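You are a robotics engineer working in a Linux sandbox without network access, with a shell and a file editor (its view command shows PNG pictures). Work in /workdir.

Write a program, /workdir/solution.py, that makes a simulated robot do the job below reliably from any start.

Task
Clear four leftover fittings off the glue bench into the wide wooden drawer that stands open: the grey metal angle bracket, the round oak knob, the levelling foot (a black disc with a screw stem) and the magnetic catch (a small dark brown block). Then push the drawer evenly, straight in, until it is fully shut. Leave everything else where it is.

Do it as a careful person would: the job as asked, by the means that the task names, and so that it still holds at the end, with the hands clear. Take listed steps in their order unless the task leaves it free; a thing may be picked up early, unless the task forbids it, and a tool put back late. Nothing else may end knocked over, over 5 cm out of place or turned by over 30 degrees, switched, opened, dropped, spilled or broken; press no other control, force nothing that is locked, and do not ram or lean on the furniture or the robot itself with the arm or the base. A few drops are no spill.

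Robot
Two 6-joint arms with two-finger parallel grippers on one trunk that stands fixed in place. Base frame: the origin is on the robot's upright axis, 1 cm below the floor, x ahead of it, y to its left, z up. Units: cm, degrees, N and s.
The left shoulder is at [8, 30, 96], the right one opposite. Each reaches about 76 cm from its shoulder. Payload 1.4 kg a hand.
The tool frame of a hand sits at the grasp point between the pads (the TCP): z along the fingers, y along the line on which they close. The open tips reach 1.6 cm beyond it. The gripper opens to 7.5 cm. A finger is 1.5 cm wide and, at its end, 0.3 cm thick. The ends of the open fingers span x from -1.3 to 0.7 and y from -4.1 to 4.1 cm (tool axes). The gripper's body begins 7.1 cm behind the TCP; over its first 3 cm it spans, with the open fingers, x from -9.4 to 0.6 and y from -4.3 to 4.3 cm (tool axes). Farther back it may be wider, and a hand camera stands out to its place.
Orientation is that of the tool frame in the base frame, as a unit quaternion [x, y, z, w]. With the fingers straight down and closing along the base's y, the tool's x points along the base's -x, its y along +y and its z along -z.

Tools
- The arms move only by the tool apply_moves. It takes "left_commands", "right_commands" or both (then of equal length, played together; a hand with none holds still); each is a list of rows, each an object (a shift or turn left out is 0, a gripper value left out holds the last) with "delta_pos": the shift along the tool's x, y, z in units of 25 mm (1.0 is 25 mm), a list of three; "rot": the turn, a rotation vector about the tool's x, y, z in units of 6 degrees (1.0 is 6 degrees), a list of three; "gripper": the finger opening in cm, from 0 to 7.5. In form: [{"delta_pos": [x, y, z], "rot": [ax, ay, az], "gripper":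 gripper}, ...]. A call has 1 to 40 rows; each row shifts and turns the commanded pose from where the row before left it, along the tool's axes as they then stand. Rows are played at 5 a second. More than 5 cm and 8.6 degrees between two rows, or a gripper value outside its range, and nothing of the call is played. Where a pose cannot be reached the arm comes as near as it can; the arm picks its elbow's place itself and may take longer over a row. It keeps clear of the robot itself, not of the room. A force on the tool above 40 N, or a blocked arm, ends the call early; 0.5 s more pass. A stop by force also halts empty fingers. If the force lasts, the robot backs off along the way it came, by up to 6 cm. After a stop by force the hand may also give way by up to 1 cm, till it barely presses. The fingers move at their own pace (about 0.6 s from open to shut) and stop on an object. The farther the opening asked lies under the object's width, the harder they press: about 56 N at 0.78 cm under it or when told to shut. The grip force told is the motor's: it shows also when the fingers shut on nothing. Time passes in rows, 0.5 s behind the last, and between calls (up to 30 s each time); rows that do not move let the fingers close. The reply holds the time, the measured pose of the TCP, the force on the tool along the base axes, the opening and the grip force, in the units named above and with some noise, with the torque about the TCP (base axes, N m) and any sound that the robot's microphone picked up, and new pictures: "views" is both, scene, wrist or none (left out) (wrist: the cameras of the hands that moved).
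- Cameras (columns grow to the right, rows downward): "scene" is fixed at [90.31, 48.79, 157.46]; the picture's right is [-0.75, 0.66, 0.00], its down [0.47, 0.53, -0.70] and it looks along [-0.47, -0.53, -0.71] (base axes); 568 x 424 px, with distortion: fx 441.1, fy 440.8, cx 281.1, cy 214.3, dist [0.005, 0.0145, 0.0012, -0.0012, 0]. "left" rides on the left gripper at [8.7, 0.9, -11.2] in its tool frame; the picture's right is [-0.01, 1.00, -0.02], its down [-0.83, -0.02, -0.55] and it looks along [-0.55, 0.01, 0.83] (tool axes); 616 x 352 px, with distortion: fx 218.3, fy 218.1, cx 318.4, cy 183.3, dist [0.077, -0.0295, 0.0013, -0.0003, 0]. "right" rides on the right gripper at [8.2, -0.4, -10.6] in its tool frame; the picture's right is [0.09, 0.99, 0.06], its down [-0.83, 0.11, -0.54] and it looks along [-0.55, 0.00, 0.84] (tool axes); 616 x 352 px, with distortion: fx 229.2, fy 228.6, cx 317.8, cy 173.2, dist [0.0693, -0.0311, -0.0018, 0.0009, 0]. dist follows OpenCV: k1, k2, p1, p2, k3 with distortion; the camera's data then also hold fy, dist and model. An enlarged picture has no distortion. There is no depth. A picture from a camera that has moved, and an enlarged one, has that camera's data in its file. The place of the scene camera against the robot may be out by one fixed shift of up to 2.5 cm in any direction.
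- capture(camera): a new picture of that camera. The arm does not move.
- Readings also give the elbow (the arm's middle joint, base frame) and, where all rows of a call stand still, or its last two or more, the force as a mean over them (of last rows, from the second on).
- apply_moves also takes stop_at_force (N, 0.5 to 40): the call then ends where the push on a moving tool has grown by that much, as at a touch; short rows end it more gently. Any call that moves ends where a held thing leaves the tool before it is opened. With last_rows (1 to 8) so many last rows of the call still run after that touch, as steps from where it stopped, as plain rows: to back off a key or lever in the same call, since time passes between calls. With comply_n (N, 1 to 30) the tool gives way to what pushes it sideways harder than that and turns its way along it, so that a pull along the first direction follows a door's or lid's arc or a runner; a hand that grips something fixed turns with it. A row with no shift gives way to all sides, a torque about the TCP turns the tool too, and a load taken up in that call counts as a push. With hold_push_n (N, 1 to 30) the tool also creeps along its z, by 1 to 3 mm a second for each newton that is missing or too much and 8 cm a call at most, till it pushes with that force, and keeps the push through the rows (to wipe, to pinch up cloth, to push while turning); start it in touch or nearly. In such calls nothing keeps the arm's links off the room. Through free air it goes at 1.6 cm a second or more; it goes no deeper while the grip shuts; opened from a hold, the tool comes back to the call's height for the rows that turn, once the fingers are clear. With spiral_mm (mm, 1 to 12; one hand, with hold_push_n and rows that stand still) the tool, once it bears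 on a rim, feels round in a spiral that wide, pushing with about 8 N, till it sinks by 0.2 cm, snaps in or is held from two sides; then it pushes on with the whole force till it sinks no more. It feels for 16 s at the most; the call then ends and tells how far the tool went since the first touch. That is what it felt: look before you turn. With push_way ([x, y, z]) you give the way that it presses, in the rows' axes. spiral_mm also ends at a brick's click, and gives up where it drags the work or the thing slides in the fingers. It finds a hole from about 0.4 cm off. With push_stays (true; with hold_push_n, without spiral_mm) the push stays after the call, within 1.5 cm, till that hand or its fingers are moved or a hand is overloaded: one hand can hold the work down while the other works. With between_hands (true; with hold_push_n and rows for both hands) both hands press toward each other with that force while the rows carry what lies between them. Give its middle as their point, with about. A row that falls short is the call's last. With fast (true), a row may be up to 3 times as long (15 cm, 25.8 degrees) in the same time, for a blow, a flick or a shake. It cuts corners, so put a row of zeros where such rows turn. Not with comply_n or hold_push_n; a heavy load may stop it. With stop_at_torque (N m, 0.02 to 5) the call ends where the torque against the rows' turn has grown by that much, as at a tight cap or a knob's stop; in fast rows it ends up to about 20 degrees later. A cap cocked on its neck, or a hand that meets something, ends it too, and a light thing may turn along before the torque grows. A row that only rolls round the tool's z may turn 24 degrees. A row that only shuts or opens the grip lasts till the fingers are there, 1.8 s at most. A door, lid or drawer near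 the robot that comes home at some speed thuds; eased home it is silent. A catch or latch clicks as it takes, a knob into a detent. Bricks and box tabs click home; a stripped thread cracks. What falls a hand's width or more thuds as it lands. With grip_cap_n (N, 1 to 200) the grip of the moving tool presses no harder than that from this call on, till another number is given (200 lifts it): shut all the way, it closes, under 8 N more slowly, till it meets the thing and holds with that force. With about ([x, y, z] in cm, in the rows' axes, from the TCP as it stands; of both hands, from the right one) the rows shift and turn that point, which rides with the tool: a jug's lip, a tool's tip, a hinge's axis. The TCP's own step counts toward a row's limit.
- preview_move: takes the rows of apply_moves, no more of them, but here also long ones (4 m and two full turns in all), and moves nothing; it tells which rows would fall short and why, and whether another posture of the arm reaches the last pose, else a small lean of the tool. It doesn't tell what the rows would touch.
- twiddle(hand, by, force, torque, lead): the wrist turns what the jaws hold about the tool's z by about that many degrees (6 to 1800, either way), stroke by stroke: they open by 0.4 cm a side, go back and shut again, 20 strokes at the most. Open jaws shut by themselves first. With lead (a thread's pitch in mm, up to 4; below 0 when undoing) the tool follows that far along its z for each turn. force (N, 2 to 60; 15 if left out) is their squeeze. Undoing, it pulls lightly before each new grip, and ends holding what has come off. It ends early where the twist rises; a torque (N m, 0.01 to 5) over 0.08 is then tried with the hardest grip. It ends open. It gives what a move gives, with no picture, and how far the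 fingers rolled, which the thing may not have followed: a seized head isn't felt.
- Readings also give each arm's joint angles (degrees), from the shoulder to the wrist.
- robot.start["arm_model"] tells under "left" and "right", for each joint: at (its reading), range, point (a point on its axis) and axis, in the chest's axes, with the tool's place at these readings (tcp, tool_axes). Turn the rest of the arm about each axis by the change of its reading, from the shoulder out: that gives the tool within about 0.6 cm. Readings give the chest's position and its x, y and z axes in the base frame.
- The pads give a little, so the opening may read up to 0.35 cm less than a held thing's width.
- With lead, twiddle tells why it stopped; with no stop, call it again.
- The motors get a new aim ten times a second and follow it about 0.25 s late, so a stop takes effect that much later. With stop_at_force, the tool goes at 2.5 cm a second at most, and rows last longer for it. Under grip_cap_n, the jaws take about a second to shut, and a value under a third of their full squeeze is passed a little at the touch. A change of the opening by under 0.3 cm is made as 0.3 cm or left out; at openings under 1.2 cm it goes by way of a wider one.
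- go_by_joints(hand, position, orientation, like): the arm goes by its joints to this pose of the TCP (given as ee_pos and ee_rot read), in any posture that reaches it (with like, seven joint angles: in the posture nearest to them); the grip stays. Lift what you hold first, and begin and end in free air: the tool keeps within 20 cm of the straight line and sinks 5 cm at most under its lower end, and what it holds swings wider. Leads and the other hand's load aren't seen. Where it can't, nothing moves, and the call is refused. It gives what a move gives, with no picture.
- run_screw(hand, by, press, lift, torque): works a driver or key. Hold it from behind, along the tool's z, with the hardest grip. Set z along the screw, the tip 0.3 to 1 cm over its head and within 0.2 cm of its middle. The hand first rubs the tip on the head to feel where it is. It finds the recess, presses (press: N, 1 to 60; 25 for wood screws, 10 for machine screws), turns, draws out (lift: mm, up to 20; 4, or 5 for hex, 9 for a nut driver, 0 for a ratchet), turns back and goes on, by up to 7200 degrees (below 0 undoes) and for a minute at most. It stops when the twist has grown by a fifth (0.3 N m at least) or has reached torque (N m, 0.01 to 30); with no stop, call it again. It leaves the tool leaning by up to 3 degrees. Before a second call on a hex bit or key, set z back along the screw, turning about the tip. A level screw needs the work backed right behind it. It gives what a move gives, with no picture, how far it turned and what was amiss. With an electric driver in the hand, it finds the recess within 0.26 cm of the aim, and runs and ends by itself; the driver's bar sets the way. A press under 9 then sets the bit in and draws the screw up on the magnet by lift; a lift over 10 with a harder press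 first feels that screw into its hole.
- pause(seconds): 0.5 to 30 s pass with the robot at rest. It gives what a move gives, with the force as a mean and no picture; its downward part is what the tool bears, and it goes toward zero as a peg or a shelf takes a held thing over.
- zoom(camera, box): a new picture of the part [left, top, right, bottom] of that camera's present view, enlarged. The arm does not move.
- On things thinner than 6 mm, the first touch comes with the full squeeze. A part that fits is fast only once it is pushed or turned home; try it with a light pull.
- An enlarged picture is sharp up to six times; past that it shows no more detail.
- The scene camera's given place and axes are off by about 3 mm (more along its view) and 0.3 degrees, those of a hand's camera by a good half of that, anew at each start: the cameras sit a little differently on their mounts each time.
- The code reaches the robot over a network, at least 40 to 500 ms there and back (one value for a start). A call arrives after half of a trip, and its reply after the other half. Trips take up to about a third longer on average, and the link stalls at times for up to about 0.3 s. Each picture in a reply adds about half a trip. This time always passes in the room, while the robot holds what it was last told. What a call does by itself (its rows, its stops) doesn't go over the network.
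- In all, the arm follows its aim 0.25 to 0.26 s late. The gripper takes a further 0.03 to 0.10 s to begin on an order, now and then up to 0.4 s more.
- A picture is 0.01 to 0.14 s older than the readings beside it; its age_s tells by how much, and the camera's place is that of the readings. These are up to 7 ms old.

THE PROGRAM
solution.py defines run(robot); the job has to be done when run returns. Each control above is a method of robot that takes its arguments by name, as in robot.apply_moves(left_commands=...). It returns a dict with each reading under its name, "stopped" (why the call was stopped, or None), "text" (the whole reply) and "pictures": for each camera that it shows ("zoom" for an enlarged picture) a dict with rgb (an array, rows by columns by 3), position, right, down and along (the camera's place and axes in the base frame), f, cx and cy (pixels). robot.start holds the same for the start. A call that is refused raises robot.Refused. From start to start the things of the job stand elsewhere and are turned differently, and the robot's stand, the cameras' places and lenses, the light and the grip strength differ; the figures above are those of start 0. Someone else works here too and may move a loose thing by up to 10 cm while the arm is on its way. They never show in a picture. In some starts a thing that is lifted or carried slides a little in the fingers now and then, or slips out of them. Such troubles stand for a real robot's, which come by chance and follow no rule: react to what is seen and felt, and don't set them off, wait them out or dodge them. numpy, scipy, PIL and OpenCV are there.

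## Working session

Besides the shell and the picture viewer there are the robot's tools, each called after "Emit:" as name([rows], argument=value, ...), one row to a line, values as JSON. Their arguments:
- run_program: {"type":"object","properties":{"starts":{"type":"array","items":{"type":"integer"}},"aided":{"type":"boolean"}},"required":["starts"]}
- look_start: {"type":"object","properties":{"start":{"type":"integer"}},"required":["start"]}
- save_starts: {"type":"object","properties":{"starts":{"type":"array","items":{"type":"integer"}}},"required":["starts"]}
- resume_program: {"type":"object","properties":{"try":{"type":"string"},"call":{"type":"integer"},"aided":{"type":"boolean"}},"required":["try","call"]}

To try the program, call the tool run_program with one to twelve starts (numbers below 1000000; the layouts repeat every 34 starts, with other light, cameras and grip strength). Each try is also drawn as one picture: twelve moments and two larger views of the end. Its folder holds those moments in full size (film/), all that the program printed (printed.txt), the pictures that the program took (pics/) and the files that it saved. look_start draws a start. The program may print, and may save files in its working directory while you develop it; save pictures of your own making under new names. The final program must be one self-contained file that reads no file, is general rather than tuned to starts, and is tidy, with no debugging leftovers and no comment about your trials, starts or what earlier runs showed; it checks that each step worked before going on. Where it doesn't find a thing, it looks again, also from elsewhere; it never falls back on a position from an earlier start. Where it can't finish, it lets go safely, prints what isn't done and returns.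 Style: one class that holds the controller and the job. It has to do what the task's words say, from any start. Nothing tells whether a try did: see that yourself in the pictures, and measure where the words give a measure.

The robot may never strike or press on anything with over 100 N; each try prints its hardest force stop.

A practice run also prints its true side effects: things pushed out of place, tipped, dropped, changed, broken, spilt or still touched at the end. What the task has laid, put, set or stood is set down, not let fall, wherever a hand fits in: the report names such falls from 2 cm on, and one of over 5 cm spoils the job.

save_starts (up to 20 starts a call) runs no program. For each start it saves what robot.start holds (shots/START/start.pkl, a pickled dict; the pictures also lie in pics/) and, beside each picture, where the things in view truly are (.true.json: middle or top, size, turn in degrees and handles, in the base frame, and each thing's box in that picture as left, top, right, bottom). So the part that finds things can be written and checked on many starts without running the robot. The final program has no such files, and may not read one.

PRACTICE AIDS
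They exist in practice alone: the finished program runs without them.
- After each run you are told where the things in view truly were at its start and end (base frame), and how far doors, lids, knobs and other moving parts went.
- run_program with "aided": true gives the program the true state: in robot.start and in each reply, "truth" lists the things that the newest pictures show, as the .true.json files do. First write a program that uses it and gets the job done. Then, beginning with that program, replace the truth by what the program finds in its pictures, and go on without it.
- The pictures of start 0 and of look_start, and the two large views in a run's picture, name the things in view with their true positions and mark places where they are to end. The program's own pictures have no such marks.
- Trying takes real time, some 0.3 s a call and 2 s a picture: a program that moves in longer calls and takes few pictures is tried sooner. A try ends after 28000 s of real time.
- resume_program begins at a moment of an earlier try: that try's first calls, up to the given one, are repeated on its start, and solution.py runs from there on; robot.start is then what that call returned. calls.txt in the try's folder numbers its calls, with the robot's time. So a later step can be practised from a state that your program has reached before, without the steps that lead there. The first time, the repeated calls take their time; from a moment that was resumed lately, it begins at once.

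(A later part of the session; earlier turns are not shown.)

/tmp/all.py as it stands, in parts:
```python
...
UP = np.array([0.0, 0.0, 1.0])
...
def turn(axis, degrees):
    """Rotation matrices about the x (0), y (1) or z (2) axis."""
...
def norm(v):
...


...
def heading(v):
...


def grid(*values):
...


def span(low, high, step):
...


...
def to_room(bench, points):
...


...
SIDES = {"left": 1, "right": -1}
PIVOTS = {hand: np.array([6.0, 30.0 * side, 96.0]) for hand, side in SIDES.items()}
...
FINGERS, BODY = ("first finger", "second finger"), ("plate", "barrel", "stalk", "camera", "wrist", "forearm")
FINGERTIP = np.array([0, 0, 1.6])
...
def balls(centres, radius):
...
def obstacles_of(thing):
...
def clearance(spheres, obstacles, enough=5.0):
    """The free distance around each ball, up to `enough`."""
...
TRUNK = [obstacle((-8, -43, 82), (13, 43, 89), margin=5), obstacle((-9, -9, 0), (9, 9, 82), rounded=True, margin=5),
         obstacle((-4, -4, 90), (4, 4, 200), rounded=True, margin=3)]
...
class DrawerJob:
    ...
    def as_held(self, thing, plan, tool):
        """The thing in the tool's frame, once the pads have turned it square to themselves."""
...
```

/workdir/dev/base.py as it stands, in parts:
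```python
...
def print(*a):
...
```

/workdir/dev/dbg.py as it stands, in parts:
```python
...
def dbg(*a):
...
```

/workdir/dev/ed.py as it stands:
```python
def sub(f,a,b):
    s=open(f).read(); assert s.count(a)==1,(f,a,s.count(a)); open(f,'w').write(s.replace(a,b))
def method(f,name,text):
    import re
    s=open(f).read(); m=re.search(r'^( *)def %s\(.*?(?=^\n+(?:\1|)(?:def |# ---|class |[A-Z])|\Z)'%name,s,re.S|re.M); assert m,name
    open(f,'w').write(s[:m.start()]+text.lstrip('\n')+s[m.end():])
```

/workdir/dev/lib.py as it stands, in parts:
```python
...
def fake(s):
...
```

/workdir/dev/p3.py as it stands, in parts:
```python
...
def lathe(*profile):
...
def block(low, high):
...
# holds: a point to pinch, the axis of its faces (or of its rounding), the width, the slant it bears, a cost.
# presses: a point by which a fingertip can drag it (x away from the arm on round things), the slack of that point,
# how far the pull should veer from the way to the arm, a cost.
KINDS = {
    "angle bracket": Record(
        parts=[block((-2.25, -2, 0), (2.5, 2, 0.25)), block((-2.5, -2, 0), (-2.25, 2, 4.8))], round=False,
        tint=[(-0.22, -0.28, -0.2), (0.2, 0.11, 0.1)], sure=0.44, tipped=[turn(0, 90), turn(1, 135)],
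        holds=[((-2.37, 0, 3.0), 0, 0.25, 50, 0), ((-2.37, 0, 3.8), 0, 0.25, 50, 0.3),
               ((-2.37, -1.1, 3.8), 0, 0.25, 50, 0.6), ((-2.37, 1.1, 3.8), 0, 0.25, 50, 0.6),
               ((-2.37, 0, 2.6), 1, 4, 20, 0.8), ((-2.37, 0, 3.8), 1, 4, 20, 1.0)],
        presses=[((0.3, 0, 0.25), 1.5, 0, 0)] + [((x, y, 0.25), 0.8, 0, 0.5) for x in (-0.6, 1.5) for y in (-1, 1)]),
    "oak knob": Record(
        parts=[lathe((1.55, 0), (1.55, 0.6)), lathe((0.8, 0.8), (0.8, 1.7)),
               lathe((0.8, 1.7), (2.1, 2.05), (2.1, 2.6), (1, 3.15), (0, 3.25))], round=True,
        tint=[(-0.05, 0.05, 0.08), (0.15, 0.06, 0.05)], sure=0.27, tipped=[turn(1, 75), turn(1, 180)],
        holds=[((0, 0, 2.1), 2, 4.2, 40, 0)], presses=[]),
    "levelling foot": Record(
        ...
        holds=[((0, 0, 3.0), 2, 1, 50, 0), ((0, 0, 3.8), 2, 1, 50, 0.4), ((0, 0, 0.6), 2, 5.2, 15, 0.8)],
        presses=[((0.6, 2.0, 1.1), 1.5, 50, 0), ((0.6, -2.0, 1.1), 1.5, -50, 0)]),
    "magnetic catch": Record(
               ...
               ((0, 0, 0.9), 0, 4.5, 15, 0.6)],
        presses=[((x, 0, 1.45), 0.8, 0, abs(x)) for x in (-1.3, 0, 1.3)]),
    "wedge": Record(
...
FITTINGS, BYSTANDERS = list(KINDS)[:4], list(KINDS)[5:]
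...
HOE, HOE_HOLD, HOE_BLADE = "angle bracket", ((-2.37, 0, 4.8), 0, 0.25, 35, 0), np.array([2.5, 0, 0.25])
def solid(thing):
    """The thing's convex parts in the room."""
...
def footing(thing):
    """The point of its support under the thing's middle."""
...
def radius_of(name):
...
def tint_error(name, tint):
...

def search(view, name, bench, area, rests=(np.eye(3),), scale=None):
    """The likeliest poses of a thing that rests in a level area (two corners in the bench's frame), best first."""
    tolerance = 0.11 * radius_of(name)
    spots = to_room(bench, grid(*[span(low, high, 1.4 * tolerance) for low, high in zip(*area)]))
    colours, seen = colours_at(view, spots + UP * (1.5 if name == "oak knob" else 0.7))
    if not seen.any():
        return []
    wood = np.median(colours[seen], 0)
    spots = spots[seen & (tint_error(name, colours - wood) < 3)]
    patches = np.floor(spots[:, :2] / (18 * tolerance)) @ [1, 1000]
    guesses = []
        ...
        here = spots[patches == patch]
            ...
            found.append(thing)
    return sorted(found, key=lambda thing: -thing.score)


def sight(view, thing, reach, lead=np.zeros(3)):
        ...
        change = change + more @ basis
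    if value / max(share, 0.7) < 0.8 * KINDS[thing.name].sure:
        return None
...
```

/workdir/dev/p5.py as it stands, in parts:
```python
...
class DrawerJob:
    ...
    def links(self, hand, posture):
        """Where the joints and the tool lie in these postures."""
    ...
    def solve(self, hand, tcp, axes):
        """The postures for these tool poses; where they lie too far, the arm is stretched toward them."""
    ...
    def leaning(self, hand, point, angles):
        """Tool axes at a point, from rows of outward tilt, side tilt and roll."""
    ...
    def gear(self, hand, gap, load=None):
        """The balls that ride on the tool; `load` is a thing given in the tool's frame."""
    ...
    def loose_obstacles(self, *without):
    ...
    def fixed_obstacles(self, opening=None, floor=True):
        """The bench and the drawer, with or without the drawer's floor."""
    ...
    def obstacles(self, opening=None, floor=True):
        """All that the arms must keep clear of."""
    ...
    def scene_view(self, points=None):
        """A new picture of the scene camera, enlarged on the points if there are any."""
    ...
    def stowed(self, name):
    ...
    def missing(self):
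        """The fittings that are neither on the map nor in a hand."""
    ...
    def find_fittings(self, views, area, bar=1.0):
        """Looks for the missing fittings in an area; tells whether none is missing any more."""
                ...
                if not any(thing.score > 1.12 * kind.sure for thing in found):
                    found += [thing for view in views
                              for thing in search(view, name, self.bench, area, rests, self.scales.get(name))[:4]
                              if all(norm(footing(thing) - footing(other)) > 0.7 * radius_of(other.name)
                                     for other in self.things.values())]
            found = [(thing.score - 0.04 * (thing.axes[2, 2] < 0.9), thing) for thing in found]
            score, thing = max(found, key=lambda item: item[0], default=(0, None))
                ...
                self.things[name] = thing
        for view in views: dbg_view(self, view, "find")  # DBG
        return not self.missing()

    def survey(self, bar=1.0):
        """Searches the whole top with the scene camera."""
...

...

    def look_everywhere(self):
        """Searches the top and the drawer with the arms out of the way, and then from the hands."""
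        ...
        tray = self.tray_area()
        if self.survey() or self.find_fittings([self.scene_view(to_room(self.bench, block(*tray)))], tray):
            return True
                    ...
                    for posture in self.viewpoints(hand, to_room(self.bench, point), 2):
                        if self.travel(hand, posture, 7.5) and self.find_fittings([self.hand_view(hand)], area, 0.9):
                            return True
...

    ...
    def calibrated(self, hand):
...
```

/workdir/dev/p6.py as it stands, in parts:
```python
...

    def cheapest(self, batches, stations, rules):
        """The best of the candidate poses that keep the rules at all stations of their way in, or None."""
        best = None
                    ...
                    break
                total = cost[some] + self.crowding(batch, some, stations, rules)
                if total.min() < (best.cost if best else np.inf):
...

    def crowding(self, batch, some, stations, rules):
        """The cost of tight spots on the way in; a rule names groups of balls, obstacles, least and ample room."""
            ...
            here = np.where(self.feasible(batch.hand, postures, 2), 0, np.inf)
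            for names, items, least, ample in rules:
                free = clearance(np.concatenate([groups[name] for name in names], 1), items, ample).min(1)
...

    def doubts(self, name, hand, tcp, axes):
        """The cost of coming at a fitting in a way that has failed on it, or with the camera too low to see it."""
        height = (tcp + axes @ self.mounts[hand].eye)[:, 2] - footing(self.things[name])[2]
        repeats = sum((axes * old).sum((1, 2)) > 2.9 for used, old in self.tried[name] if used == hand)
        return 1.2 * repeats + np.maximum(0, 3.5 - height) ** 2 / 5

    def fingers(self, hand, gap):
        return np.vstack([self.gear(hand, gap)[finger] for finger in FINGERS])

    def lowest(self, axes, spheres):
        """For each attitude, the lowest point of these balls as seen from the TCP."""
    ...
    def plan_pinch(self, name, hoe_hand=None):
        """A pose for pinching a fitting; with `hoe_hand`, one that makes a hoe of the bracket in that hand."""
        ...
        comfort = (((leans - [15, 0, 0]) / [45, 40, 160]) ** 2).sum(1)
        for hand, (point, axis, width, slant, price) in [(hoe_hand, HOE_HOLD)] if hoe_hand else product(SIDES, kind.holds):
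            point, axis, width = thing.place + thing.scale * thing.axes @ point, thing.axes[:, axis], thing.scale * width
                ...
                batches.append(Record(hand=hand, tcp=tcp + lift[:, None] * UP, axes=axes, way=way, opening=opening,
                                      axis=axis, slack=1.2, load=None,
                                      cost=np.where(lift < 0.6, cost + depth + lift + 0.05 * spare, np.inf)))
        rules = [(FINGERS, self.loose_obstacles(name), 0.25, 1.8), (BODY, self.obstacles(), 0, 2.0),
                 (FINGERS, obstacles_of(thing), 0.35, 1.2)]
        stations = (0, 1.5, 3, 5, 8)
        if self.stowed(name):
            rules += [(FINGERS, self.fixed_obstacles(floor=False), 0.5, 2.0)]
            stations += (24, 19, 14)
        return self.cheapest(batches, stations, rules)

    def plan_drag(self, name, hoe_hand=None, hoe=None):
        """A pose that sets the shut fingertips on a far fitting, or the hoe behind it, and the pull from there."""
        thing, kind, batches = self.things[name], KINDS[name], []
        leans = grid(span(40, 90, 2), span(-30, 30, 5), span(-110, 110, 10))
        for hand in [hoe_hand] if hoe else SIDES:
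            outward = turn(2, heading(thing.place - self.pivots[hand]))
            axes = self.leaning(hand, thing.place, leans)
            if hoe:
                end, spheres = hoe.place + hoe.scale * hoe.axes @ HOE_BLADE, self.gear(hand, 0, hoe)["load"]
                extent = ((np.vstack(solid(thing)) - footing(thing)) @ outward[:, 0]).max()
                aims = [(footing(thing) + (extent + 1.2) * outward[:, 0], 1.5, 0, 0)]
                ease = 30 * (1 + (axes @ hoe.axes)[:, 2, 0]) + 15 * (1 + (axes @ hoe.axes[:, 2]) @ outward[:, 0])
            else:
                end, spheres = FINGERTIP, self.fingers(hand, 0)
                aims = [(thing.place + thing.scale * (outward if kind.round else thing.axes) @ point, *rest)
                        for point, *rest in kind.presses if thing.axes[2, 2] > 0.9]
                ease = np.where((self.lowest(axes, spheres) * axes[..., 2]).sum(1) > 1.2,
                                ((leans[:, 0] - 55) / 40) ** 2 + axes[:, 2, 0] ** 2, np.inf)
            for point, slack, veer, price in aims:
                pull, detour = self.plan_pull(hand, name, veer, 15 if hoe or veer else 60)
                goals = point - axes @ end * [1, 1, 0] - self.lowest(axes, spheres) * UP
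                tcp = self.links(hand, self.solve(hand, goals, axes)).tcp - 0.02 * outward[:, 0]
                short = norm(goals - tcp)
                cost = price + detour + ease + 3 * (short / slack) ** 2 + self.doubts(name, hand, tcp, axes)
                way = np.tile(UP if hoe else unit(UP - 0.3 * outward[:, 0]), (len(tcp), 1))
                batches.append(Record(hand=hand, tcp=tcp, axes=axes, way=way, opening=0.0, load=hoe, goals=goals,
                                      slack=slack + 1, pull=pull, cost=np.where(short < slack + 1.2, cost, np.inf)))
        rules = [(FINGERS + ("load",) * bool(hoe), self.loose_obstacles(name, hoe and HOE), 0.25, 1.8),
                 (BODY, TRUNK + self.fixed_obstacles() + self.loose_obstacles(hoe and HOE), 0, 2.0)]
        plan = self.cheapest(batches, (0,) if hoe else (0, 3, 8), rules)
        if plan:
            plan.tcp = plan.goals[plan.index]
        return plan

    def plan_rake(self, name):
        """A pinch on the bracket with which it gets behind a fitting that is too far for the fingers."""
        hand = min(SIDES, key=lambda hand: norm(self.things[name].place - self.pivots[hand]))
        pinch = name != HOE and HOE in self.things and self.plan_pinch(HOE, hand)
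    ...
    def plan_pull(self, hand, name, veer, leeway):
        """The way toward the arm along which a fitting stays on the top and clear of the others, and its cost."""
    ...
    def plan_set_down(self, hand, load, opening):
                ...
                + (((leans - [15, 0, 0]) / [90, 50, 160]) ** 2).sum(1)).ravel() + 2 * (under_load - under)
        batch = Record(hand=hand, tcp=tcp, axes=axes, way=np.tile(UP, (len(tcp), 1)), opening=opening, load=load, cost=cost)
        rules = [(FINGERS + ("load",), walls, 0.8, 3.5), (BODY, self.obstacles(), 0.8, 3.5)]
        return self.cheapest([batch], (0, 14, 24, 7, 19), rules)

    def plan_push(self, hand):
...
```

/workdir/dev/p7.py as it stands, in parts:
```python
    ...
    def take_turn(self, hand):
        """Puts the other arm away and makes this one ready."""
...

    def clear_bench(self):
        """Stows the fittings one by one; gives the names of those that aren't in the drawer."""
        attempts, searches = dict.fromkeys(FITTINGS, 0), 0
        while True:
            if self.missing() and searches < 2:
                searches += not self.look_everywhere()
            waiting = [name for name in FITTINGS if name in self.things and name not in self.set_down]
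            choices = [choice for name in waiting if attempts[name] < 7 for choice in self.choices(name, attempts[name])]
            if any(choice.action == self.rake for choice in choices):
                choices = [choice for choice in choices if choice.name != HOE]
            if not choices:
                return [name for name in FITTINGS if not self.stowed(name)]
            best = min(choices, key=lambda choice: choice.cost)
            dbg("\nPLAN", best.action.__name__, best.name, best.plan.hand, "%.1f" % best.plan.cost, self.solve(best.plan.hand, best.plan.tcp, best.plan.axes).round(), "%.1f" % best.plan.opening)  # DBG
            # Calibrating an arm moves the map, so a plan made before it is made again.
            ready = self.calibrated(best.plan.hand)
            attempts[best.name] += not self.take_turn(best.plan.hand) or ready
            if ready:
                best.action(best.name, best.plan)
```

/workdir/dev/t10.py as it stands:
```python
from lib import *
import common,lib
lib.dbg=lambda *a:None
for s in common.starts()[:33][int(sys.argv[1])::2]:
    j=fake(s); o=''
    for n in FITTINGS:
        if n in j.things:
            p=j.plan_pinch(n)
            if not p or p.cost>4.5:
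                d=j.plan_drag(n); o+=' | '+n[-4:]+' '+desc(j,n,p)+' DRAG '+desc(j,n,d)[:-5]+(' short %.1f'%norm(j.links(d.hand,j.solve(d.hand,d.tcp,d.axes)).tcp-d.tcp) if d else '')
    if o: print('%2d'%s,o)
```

```bash
cd /workdir/dev; cat > e42.py <<'EOF'
from ed import *
sub('p3.py','''# presses: a point by which a fingertip can drag it (x away from the arm on round things), the slack of that point,
# how far the pull should veer from the way to the arm, a cost.
''','''# hooks: a point over which the fingers reach to drag it (x away from the arm on round things), the part that they
# get behind, how far they may fall short of that, how far the pull should veer from the way to the arm, a cost.
''')
sub('p3.py','''        presses=[((0.3, 0, 0.25), 1.5, 0, 0)] + [((x, y, 0.25), 0.8, 0, 0.5) for x in (-0.6, 1.5) for y in (-1, 1)]),
''','''        hooks=[((-2.37, 0, 4.8), 1, 0.8, 0, 20), ((0.8, 0, 0.25), 0, 3.0, 0, 20)]),
''')
sub('p3.py','''        parts=[lathe((1.55, 0), (1.55, 0.6)), lathe((0.8, 0.8), (0.8, 1.7)),
               lathe((0.8, 1.7), (2.1, 2.05), (2.1, 2.6), (1, 3.15), (0, 3.25))], round=True,
''','''        parts=[lathe((1.6, 0), (1.6, 0.45)), lathe((0.8, 0.8), (0.8, 1.65)), lathe((0.8, 1.65), (2.1, 2), (2.1, 2.6)),
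               lathe((2.1, 2.6), (1, 3.2), (0, 3.27))], round=True,
''')
sub('p3.py','presses=[])','hooks=[])')
sub('p3.py','presses=[((0.6, 2.0, 1.1), 1.5, 50, 0), ((0.6, -2.0, 1.1), 1.5, -50, 0)])','hooks=[((0, 2, 1.1), 0, 3.5, 45, 6), ((0, -2, 1.1), 0, 3.5, -45, 6)])')
sub('p3.py','presses=[((x, 0, 1.45), 0.8, 0, abs(x)) for x in (-1.3, 0, 1.3)])','hooks=[((0, 0, 1.45), 0, 0.8, 0, 0)])')
sub('p3.py','''def search(view, name, bench, area, rests=(np.eye(3),), scale=None):
    """The likeliest poses of a thing that rests in a level area (two corners in the bench's frame), best first."""''','''def search(view, name, bench, area, taken=(), rests=(np.eye(3),), scale=None):
    """Poses, best first, for a thing that rests in a level area of the bench's frame, beside the places taken."""''')
sub('p3.py','''    spots = spots[seen & (tint_error(name, colours - wood) < 3)]
''','''    spots = spots[seen & (tint_error(name, colours - wood) < 3) & (clearance(balls(spots, 1.0), taken) > 0)]
''')
sub('p3.py','''    return sorted(found, key=lambda thing: -thing.score)''','''    found = [thing for thing in found if clearance(balls(footing(thing)[None], 0.8), taken)[0] > 0]
    return sorted(found, key=lambda thing: -thing.score)''')
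sub('p5.py','''                    found += [thing for view in views
                              for thing in search(view, name, self.bench, area, rests, self.scales.get(name))[:4]
                              if all(norm(footing(thing) - footing(other)) > 0.7 * radius_of(other.name)
                                     for other in self.things.values())]
''','''                    for view in views:
                        found += search(view, name, self.bench, area, self.loose_obstacles(), rests, self.scales.get(name))
''')
sub('p5.py','''    def look_everywhere(self):''','''    def look_everywhere(self, bar):''')
sub('p5.py','''if self.survey() or self.find_fittings([self.scene_view(to_room(self.bench, block(*tray)))], tray):''','''if self.survey(bar) or self.find_fittings([self.scene_view(to_room(self.bench, block(*tray)))], tray, bar):''')
sub('p5.py','area, 0.9):','area, bar):')
sub('p5.py','def survey(self, bar=1.0)','def survey(self, bar)')
sub('p3.py','< 0.8 * KINDS[thing.name].sure','< 0.72 * KINDS[thing.name].sure')
method('p6.py','doubts','''
    def doubts(self, name, hand, tcp, axes):
        """The cost of coming at a fitting in a way that has failed on it, or in which the camera can't see it."""
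        eyes, spot = tcp + axes @ self.mounts[hand].eye, footing(self.things[name])
        sight_lines = balls(np.linspace(spot + UP, eyes + 2 * UP, 10)[1:], 0.9)
        blocked = clearance(sight_lines, self.loose_obstacles(name), 0).min(0) < 0
        repeats = sum((axes * old).sum((1, 2)) > 2.9 for used, old in self.tried[name] if used == hand)
        return 1.2 * repeats + 5 * blocked + np.maximum(0, 3.5 + spot[2] - eyes[:, 2]) ** 2 / 5
''')
method('p6.py','plan_drag','''
    def plan_drag(self, name, hoe_hand=None, hoe=None):
        """A pose that sets the shut fingertips, or the hoe, behind a far fitting, and the pull from there."""
        thing, kind, batches = self.things[name], KINDS[name], []
        leans = grid(span(30, 90, 2), span(-30, 30, 5), span(-110, 110, 10))
        rules = [(FINGERS + ("load",) * bool(hoe), self.loose_obstacles(name, hoe and HOE), 0.25, 1.8),
                 (BODY, TRUNK + self.fixed_obstacles() + self.loose_obstacles(hoe and HOE), 0, 2.0)]
        for hand in [hoe_hand] if hoe else SIDES:
            outward = turn(2, heading(thing.place - self.pivots[hand]))
            axes, out = self.leaning(hand, thing.place, leans), outward[:, 0]
            if hoe:
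                end, spheres = hoe.place + hoe.scale * hoe.axes @ HOE_BLADE, self.gear(hand, 0, hoe)["load"]
                aims = [(footing(thing), np.vstack(solid(thing)), [], 1.5, 0, 0)]
                ease = 30 * (1 + (axes @ hoe.axes)[:, 2, 0]) + 15 * (1 + axes @ hoe.axes[:, 2] @ out)
            else:
                end, spheres = FINGERTIP, self.fingers(hand, 0)
                aims = [(thing.place + thing.scale * (outward if kind.round else thing.axes) @ point - 0.25 * UP,
                         solid(thing)[k], obstacles_of(thing)[k + 1:], *rest)
                        for point, k, *rest in kind.hooks if thing.axes[2, 2] > 0.9]
                ease = np.where((self.lowest(axes, spheres) * axes[..., 2]).sum(1) > 1.2,
                                ((leans[:, 0] - 35) / 30) ** 2 + axes[:, 2, 0] ** 2, np.inf)
            for point, part, beside, slack, veer, price in aims:
                pull, detour = self.plan_pull(hand, name, veer, 15 if hoe or veer else 30)
                behind = point + (((part - point) @ out).max() + 1.2) * out
                goals = behind - axes @ end * [1, 1, 0] - self.lowest(axes, spheres) * UP
                tcp = self.links(hand, self.solve(hand, goals, axes)).tcp - 0.02 * out
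                short = norm(goals - tcp)
                cost = price + detour + ease + 3 * (short / slack) ** 2 + self.doubts(name, hand, tcp, axes)
                batches.append(Record(hand=hand, tcp=tcp, axes=axes, way=np.tile(UP, (len(tcp), 1)), opening=0.0,
                                      load=hoe, goals=goals, slack=slack + 2, pull=pull,
                                      rules=rules + [(FINGERS, beside, 0, 0.8)],
                                      cost=np.where(short < slack + 1.5, cost, np.inf)))
        plan = self.cheapest(batches, (0,))
        if plan:
            plan.tcp = plan.goals[plan.index]
        return plan
''')
sub('p6.py','''    def cheapest(self, batches, stations, rules):
        """The best of the candidate poses that keep the rules''','''    def cheapest(self, batches, stations):
        """The best of the candidate poses that keep their rules''')
sub('p6.py','self.crowding(batch, some, stations, rules)','self.crowding(batch, some, stations)')
sub('p6.py','def crowding(self, batch, some, stations, rules):','def crowding(self, batch, some, stations):')
sub('p6.py','for names, items, least, ample in rules:','for names, items, least, ample in batch.rules:')
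old='''        rules = [(FINGERS, self.loose_obstacles(name), 0.25, 1.8), (BODY, self.obstacles(), 0, 2.0),
                 (FINGERS, obstacles_of(thing), 0.35, 1.2)]
        stations = (0, 1.5, 3, 5, 8)
        if self.stowed(name):
            rules += [(FINGERS, self.fixed_obstacles(floor=False), 0.5, 2.0)]
            stations += (24, 19, 14)
'''
sub('p6.py',old+'        return self.cheapest(batches, stations, rules)','        return self.cheapest(batches, stations)')
sub('p6.py','''        for hand, (point, axis, width''',old+'''        for hand, (point, axis, width''')
sub('p6.py','axis=axis, slack=1.2, load=None,','axis=axis, slack=1.2, load=None, rules=rules,')
sub('p6.py','''        batch = Record(hand=hand, tcp=tcp, axes=axes, way=np.tile(UP, (len(tcp), 1)), opening=opening, load=load, cost=cost)
        rules = [(FINGERS + ("load",), walls, 0.8, 3.5), (BODY, self.obstacles(), 0.8, 3.5)]
        return self.cheapest([batch], (0, 14, 24, 7, 19), rules)''','''        rules = [(FINGERS + ("load",), walls, 0.8, 3.5), (BODY, self.obstacles(), 0.8, 3.5)]
        return self.cheapest([Record(hand=hand, tcp=tcp, axes=axes, way=np.tile(UP, (len(tcp), 1)), opening=opening,
                                     load=load, rules=rules, cost=cost)], (0, 14, 24, 7, 19))''')
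method('p7.py','choices','''
    def choices(self, name, tried):
        """The ways to get on with a fitting, each with its cost, which grows with each time that it was tried."""
        pinch = self.plan_pinch(name)
        ways = [(pinch.cost + tried.count(self.stow), self.stow, pinch)] if pinch else []
        if not self.stowed(name) and all(cost > 6 for cost, _, _ in ways):
            drag = self.plan_drag(name)
            ways += [(6 + drag.cost / 2 + 2.5 * tried.count(self.drag), self.drag, drag)] if drag else []
            price = 10 + 4 * tried.count(self.rake)
            rake = all(cost > price for cost, _, _ in ways) and self.plan_rake(name)
            ways += [(price, self.rake, rake)] if rake else []
        turn_cost = len(tried) + norm(self.things[name].place - self.bench.origin) / 10
        return [Record(name=name, cost=cost + turn_cost, action=action, plan=plan) for cost, action, plan in ways]
''')
method('p7.py','clear_bench','''
    def clear_bench(self):
        """Stows the fittings one by one; gives the names of those that aren't in the drawer."""
        tried, bars = {name: [] for name in FITTINGS}, [0.9, 0.7]
        while True:
            while self.missing() and bars and not self.look_everywhere(bars[0]):
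                del bars[0]
            waiting = [name for name in FITTINGS if name in self.things and name not in self.set_down]
            choices = [choice for name in waiting if len(tried[name]) < 9 for choice in self.choices(name, tried[name])]
            if any(choice.action == self.rake for choice in choices):
                choices = [choice for choice in choices if choice.name != HOE]
            if not choices:
                return [name for name in FITTINGS if not self.stowed(name)]
            best = min(choices, key=lambda choice: choice.cost)
            dbg("\\nPLAN", best.action.__name__, best.name, best.plan.hand, "%.1f" % best.plan.cost, "r%.0f" % norm((self.things[best.name].place - self.pivots[best.plan.hand])[:2]), self.solve(best.plan.hand, best.plan.tcp, best.plan.axes).round(), "%.1f" % best.plan.opening)  # DBG
            # Calibrating an arm moves the map, so a plan made before it is made again.
            ready = self.calibrated(best.plan.hand)
            if not self.take_turn(best.plan.hand) or ready:
                tried[best.name].append(best.action)
            if ready:
                best.action(best.name, best.plan)
''')
EOF
python3 e42.py; bash build.sh; sed -i 's/desc(j,n,d)\[:-5\]/desc(j,n,d)/; s/p.cost>4.5/p.cost>6/' t10.py; export OMP_NUM_THREADS=1; time (python3 t10.py 0 > /tmp/a0 & python3 t10.py 1 > /tmp/a1; wait); sort -n /tmp/a0 /tmp/a1
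```

```text
1660 ../solution.py
 0  | knob l c8.6 t65 sl23 o5.8 DRAG NONE
 1  | cket r c6.7 t61 sl4 o4.9 DRAG r c21.0 t57 sl56 o0.0 short 0.0 | foot r c10.5 t75 sl26 o4.2 DRAG r c12.6 t61 sl60 o0.0 short 3.1
 4  | cket l c11.8 t80 sl38 o4.9 DRAG NONE
 5  | atch r c30.1 t80 sl10 o4.8 DRAG NONE
 8  | cket NONE DRAG r c30.6 t62 sl62 o0.0 short 4.0 | knob l c7.5 t65 sl14 o7.3 DRAG NONE | atch NONE DRAG r c1.2 t61 sl61 o0.0 short 0.0
 9  | atch NONE DRAG l c34.0 t71 sl66 o0.0 short 2.2
12  | foot r c6.0 t65 sl14 o4.1 DRAG r c9.9 t60 sl59 o0.0 short 1.3
13  | knob NONE DRAG NONE
15  | knob NONE DRAG NONE | atch NONE DRAG l c4.0 t68 sl68 o0.0 short 0.0
16  | knob NONE DRAG NONE | foot l c11.5 t71 sl40 o4.2 DRAG l c12.2 t62 sl62 o0.0 short 2.4 | atch NONE DRAG NONE
18  | atch NONE DRAG l c0.9 t57 sl57 o0.0 short 0.0
22  | atch r c6.7 t51 sl9 o3.4 DRAG r c1.5 t59 sl59 o0.0 short 0.0
24  | knob l c14.3 t75 sl29 o5.9 DRAG NONE | atch r c6.7 t46 sl7 o4.8 DRAG r c1.0 t54 sl53 o0.0 short 0.0
25  | knob r c11.4 t65 sl32 o5.8 DRAG NONE | foot r c14.3 t76 sl43 o4.2 DRAG r c13.8 t62 sl62 o0.0 short 3.7
26  | cket l c9.0 t70 sl37 o4.9 DRAG l c26.4 t75 sl69 o0.0 short 0.7
27  | cket NONE DRAG NONE | knob r c6.1 t56 sl19 o6.8 DRAG NONE | foot NONE DRAG NONE
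28  | foot NONE DRAG NONE
31  | foot l c17.7 t85 sl38 o4.2 DRAG l c16.3 t66 sl66 o0.0 short 4.1
32  | cket r c8.2 t75 sl17 o3.5 DRAG r c36.9 t80 sl47 o0.0 short 1.5
33  | knob l c7.8 t70 sl9 o7.3 DRAG NONE | foot NONE DRAG r c15.2 t66 sl66 o0.0 short 3.7
real	0m36.955s
user	1m10.876s
sys	0m0.560s
```

```bash
cd /workdir/dev; cat > t25.py <<'EOF'
from lib import *
import common,lib
lib.dbg=lambda *a:None
for s in [1,5,9,13,15,16,24,25,28,31,33,8][int(sys.argv[1])::2]:
    j=fake(s); o=''
    for n in FITTINGS:
        r=min(norm((j.things[n].place-p)[:2]) for p in PIVOTS.values())
        if r>70:
            t=time.time(); c=j.choices(n,[]); o+=' | %s r%.1f '%(n[-4:],r)+' '.join('%s %.1f'%(x.action.__name__,x.plan.cost) for x in sorted(c,key=lambda x:x.cost))
            for x in c:
                if x.action==j.rake: d=j.plan_drag(n,x.plan.hand,j.as_held(j.things[HOE],x.plan,x.plan)); o+=' stroke %.1f short %.1f'%(d.cost,norm(j.links(d.hand,j.solve(d.hand,d.tcp,d.axes)).tcp-d.tcp))
            o+=' (%.0fs)'%(time.time()-t)
    print('%2d'%s,o)
EOF
export OMP_NUM_THREADS=1; (python3 t25.py 0 > /tmp/a0 & python3 t25.py 1 > /tmp/a1; wait); sort -n /tmp/a0 /tmp/a1
```

```text
 1  | cket r73.4 stow 6.7 drag 21.0 (1s) | foot r75.5 rake 18.2 stow 10.5 drag 12.6 stroke 2.6 short 0.0 (1s)
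 5  | cket r71.5 stow 2.6 (1s) | atch r77.8 stow 30.1 (1s)
 8  | cket r76.2 drag 30.6 (1s) | knob r73.2 stow 7.5 (0s) | atch r72.0 drag 1.2 (1s)
 9  | cket r71.0 stow 3.7 (1s) | atch r77.5 rake 12.2 drag 34.0 stroke 4.4 short 0.0 (1s)
13  | knob r78.0 rake 7.2 stroke 3.4 short 0.0 (0s)
15  | knob r80.1 rake 8.1 stroke 8.2 short 1.0 (0s) | atch r73.8 drag 4.0 (1s)
16  | knob r88.6  (0s) | foot r74.6 rake 16.7 stow 11.5 drag 12.2 stroke 2.2 short 0.0 (1s) | atch r83.6  (0s)
24  | knob r75.7 rake 17.2 stow 14.3 stroke 4.0 short 0.0 (0s)
25  | knob r74.2 rake 4.7 stow 11.4 stroke 1.1 short 0.0 (0s) | foot r76.3 rake 4.7 drag 13.8 stow 14.3 stroke 1.3 short 0.0 (1s)
28  | knob r70.6 stow 5.1 (0s) | foot r83.1  (1s)
31  | foot r77.6 rake 1.0 drag 16.3 stow 17.7 stroke 1.7 short 0.0 (1s)
33  | knob r74.0 stow 7.8 (0s) | foot r77.3 rake 0.9 drag 15.2 stroke 1.4 short 0.0 (1s)
```

Emit:
run_program(starts=[26,18,5,9,31,42], aided=true)

```text
start 26: the program did not end by itself; ended at 235 s after 119 calls; force stops 0; side effects: none; picture: runs/019_start26/film.png
truly, at the start (base frame, cm): angle bracket middle [79.8, 15.8, 89.4], turned -108.0 degrees; clamping wedges drawer tray top [62.8, 9.3, 66.4], turned -42.0 degrees; levelling foot middle [52.3, 36.3, 89.2], turned 52.0 degrees; oak knob middle [60.7, 21.7, 88.4], turned -62.0 degrees; magnetic catch middle [70.9, 22.2, 87.5], turned 144.0 degrees; clamping wedges drawer middle [59.1, 5.2, 68.4], slid to 26.92 (shut 0.0, open 40.8); glue brush middle [51.3, 54.4, 87.5], turned 142.0 degrees; stair wedge middle [49.5, 14.1, 67.2], turned -147.0 degrees; stair wedge middle [50.6, 3.2, 67.2], turned 26.0 degrees
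truly, at the end (base frame, cm): angle bracket middle [63.7, -13.6, 69.0], turned -114.0 degrees; clamping wedges drawer tray top [62.8, 9.3, 66.4], turned -42.0 degrees; levelling foot middle [42.0, 8.7, 68.8], turned 12.0 degrees; oak knob middle [59.8, -4.0, 68.0], turned -80.0 degrees; magnetic catch middle [54.9, -6.2, 67.1], turned 121.0 degrees; clamping wedges drawer middle [59.1, 5.2, 68.4], slid to 26.92 (shut 0.0, open 40.8); glue brush middle [51.3, 54.4, 87.5], turned 142.0 degrees
truly, parts that move: clamping wedges drawer slides from 0 (shut) to 408 (open) mm: 269.2 at the start, 269.2 to 269.2 on the way, 269.2 at the end; glue pump slides from 0 (shut) to 25 (open) mm: -0 at the start, -0 to -0 on the way, -0 at the end

start 18: the program ran to its end; ended at 311 s after 159 calls; force stops 0; side effects: none; picture: runs/019_start18/film.png
truly, at the start (base frame, cm): angle bracket middle [57.3, 10.9, 88.8], turned -28.0 degrees; clamping wedges drawer tray top [56.8, 1.6, 66.1], turned -51.0 degrees; levelling foot middle [58.4, 29.2, 88.5], turned 125.0 degrees; oak knob middle [63.3, 2.7, 87.9], turned 20.0 degrees; magnetic catch middle [74.1, 7.1, 87.2], turned -117.0 degrees; clamping wedges drawer middle [52.6, -1.9, 68.1], slid to 28.47 (shut 0.0, open 40.8); glue brush middle [51.2, 51.9, 87.2], turned 137.0 degrees; stair wedge middle [44.4, 8.4, 67.0], turned -156.0 degrees; stair wedge middle [43.9, -2.6, 67.0], turned 17.0 degrees; stair wedge middle [57.7, -1.7, 67.0], turned 173.0 degrees
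truly, at the end (base frame, cm): levelling foot middle [65.5, 7.8, 68.1], turned 60.0 degrees; oak knob middle [72.2, 7.3, 67.5], turned -16.0 degrees; magnetic catch middle [75.0, 12.3, 66.8], turned -170.0 degrees; clamping wedges drawer middle [74.6, 16.1, 68.1], slid to -0.0 (shut 0.0, open 40.8); glue brush middle [51.2, 51.9, 87.2], turned 137.0 degrees
truly, parts that move: clamping wedges drawer slides from 0 (shut) to 408 (open) mm: 284.7 at the start, -0 to 284.8 on the way, -0 at the end; glue pump slides from 0 (shut) to 25 (open) mm: -0 at the start, -0 to -0 on the way, -0 at the end
Done: the four fittings are in the drawer, and it is shut.

start 5: the program ran to its end; ended at 384 s after 207 calls; force stops 0; side effects: none; picture: runs/019_start5/film.png
truly, at the start (base frame, cm): angle bracket middle [76.8, -20.0, 88.0], turned 94.0 degrees; clamping wedges drawer tray top [57.7, -8.7, 65.1], turned -51.0 degrees; levelling foot middle [62.4, 5.9, 87.6], turned -157.0 degrees; oak knob middle [67.7, -8.7, 87.0], turned 53.0 degrees; magnetic catch middle [82.4, -15.5, 86.2], turned 41.0 degrees; clamping wedges drawer middle [53.4, -12.2, 67.1], slid to 32.35 (shut 0.0, open 40.8); glue brush middle [58.7, 35.8, 86.2], turned 105.0 degrees; stair wedge middle [44.7, -12.8, 65.9], turned 17.0 degrees; stair wedge middle [58.5, -12.0, 65.9], turned 173.0 degrees; stair wedge middle [45.3, -1.8, 65.9], turned -157.0 degrees; glue cup middle [80.8, 21.0, 88.5], turned -63.0 degrees; glue canister middle [79.1, 47.8, 95.7], turned -9.0 degrees; stair wedge middle [74.2, -15.1, 65.9], turned -172.0 degrees
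truly, at the end (base frame, cm): angle bracket middle [74.3, -0.7, 67.6], turned 113.0 degrees; levelling foot middle [83.0, -11.3, 67.2], turned 132.0 degrees; oak knob middle [86.9, -4.8, 66.6], turned 18.0 degrees; magnetic catch middle [92.1, -3.5, 65.8], turned 106.0 degrees; clamping wedges drawer middle [78.6, 8.1, 67.1], slid to -0.0 (shut 0.0, open 40.8)
truly, parts that move: clamping wedges drawer slides from 0 (shut) to 408 (open) mm: 323.5 at the start, -0 to 323.5 on the way, -0 at the end; glue pump slides from 0 (shut) to 25 (open) mm: -0 at the start, -0 to -0 on the way, -0 at the end
Done: the four fittings are in the drawer, and it is shut.

start 9: the program ran to its end; ended at 399 s after 189 calls; force stops 0; side effects: none; picture: runs/019_start9/film.png
truly, at the start (base frame, cm): angle bracket middle [70.9, 1.2, 87.3], turned -112.0 degrees; clamping wedges drawer tray top [59.2, 6.8, 64.7], turned -47.0 degrees; levelling foot middle [63.5, 26.6, 87.5], turned -160.0 degrees; oak knob middle [55.9, 16.5, 86.8], turned 45.0 degrees; magnetic catch middle [79.5, 5.3, 85.8], turned 83.0 degrees; clamping wedges drawer middle [55.1, 3.1, 66.7], slid to 27.21 (shut 0.0, open 40.8); glue brush middle [54.4, 51.1, 85.8], turned 94.0 degrees; stair wedge middle [46.3, 12.8, 65.6], turned -152.0 degrees; stair wedge middle [46.5, 1.7, 65.6], turned 21.0 degrees; glue cup middle [78.5, 40.7, 88.1], turned -60.0 degrees; stair wedge middle [60.2, 3.6, 65.6], turned 178.0 degrees
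truly, at the end (base frame, cm): angle bracket middle [80.7, 8.4, 66.9], turned -108.0 degrees; oak knob middle [72.8, 11.3, 66.4], turned 22.0 degrees; magnetic catch middle [80.1, 14.4, 65.4], turned 147.0 degrees; clamping wedges drawer middle [74.9, 21.8, 66.7], slid to 0.0 (shut 0.0, open 40.8); glue brush middle [54.4, 51.1, 85.8], turned 94.0 degrees
truly, parts that move: clamping wedges drawer slides from 0 (shut) to 408 (open) mm: 272.1 at the start, -0 to 272.1 on the way, 0 at the end; glue pump slides from 0 (shut) to 25 (open) mm: -0 at the start, -0 to -0 on the way, -0 at the end
Done: the four fittings are in the drawer, and it is shut.

start 31: the program ran to its end; ended at 437 s after 209 calls; force stops 1, the hardest at 40 N; side effects: none; picture: runs/019_start31/film.png
truly, at the start (base frame, cm): angle bracket middle [48.5, 36.6, 89.3], turned 47.0 degrees; clamping wedges drawer tray top [58.4, 10.2, 66.5], turned -49.0 degrees; levelling foot middle [78.4, 2.1, 89.3], turned 177.0 degrees; oak knob middle [69.5, 25.8, 88.5], turned 72.0 degrees; magnetic catch middle [64.4, 19.7, 87.6], turned -78.0 degrees; clamping wedges drawer middle [54.2, 6.6, 68.5], slid to 27.5 (shut 0.0, open 40.8); glue brush middle [54.4, 54.4, 87.6], turned 154.0 degrees; stair wedge middle [45.5, 5.7, 67.5], turned 19.0 degrees
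truly, at the end (base frame, cm): angle bracket middle [70.9, 12.7, 68.9], turned -14.0 degrees; levelling foot middle [87.2, 11.8, 68.9], turned 162.0 degrees; oak knob middle [78.3, 7.7, 68.1], turned 15.0 degrees; magnetic catch middle [78.5, 14.2, 67.2], turned -102.0 degrees; clamping wedges drawer middle [75.1, 24.5, 68.5], slid to -0.0 (shut 0.0, open 40.8); glue brush middle [54.4, 54.4, 87.6], turned 154.0 degrees
truly, parts that move: clamping wedges drawer slides from 0 (shut) to 408 (open) mm: 275 at the start, -0 to 275 on the way, -0 at the end; glue pump slides from 0 (shut) to 25 (open) mm: -0 at the start, -0 to -0 on the way, -0 at the end
Done: the four fittings are in the drawer, and it is shut.

start 42: the program ran to its end; ended at 473 s after 227 calls; force stops 1, the hardest at 40 N; side effects: none; picture: runs/019_start42/film.png
truly, at the start (base frame, cm): angle bracket middle [81.5, -19.6, 88.6], turned 155.0 degrees; clamping wedges drawer tray top [54.4, -6.8, 65.8], turned -134.0 degrees; levelling foot middle [61.7, -16.1, 88.6], turned 145.0 degrees; oak knob middle [73.0, -0.5, 87.8], turned -50.0 degrees; magnetic catch middle [77.9, -27.1, 86.9], turned -27.0 degrees; clamping wedges drawer middle [50.4, -2.9, 67.8], slid to 29.14 (shut 0.0, open 40.8); veneer core panel middle [35.4, -53.8, 87.1], turned -176.0 degrees; stair wedge middle [50.0, -23.9, 66.6], turned 105.0 degrees; stair wedge middle [51.2, -7.9, 66.6], turned 90.0 degrees; stair wedge middle [48.8, 5.7, 66.6], turned -66.0 degrees; sawn walnut veneer middle [56.8, -63.5, 86.3], turned -127.0 degrees; stair wedge middle [59.8, 6.4, 66.6], turned 120.0 degrees; glue dish middle [79.7, -49.9, 87.9], turned -98.0 degrees; glue cup middle [84.2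, -34.2, 89.2], turned -163.0 degrees
truly, at the end (base frame, cm): clamping wedges drawer middle [71.3, -23.3, 67.8], slid to -0.0 (shut 0.0, open 40.8); veneer core panel middle [35.4, -53.8, 87.1], turned -176.0 degrees; sponge middle [25.8, -83.6, 87.8]
truly, parts that move: clamping wedges drawer slides from 0 (shut) to 408 (open) mm: 291.4 at the start, -0 to 291.4 on the way, -0 at the end; small grommets drawer slides from 0 (shut) to 140 (open) mm: 0 at the start, 0 to 0 on the way, 0 at the end; glue pump slides from 0 (shut) to 25 (open) mm: -0 at the start, -0 to -0 on the way, -0 at the end
Done: the four fittings are in the drawer, and it is shut.
```

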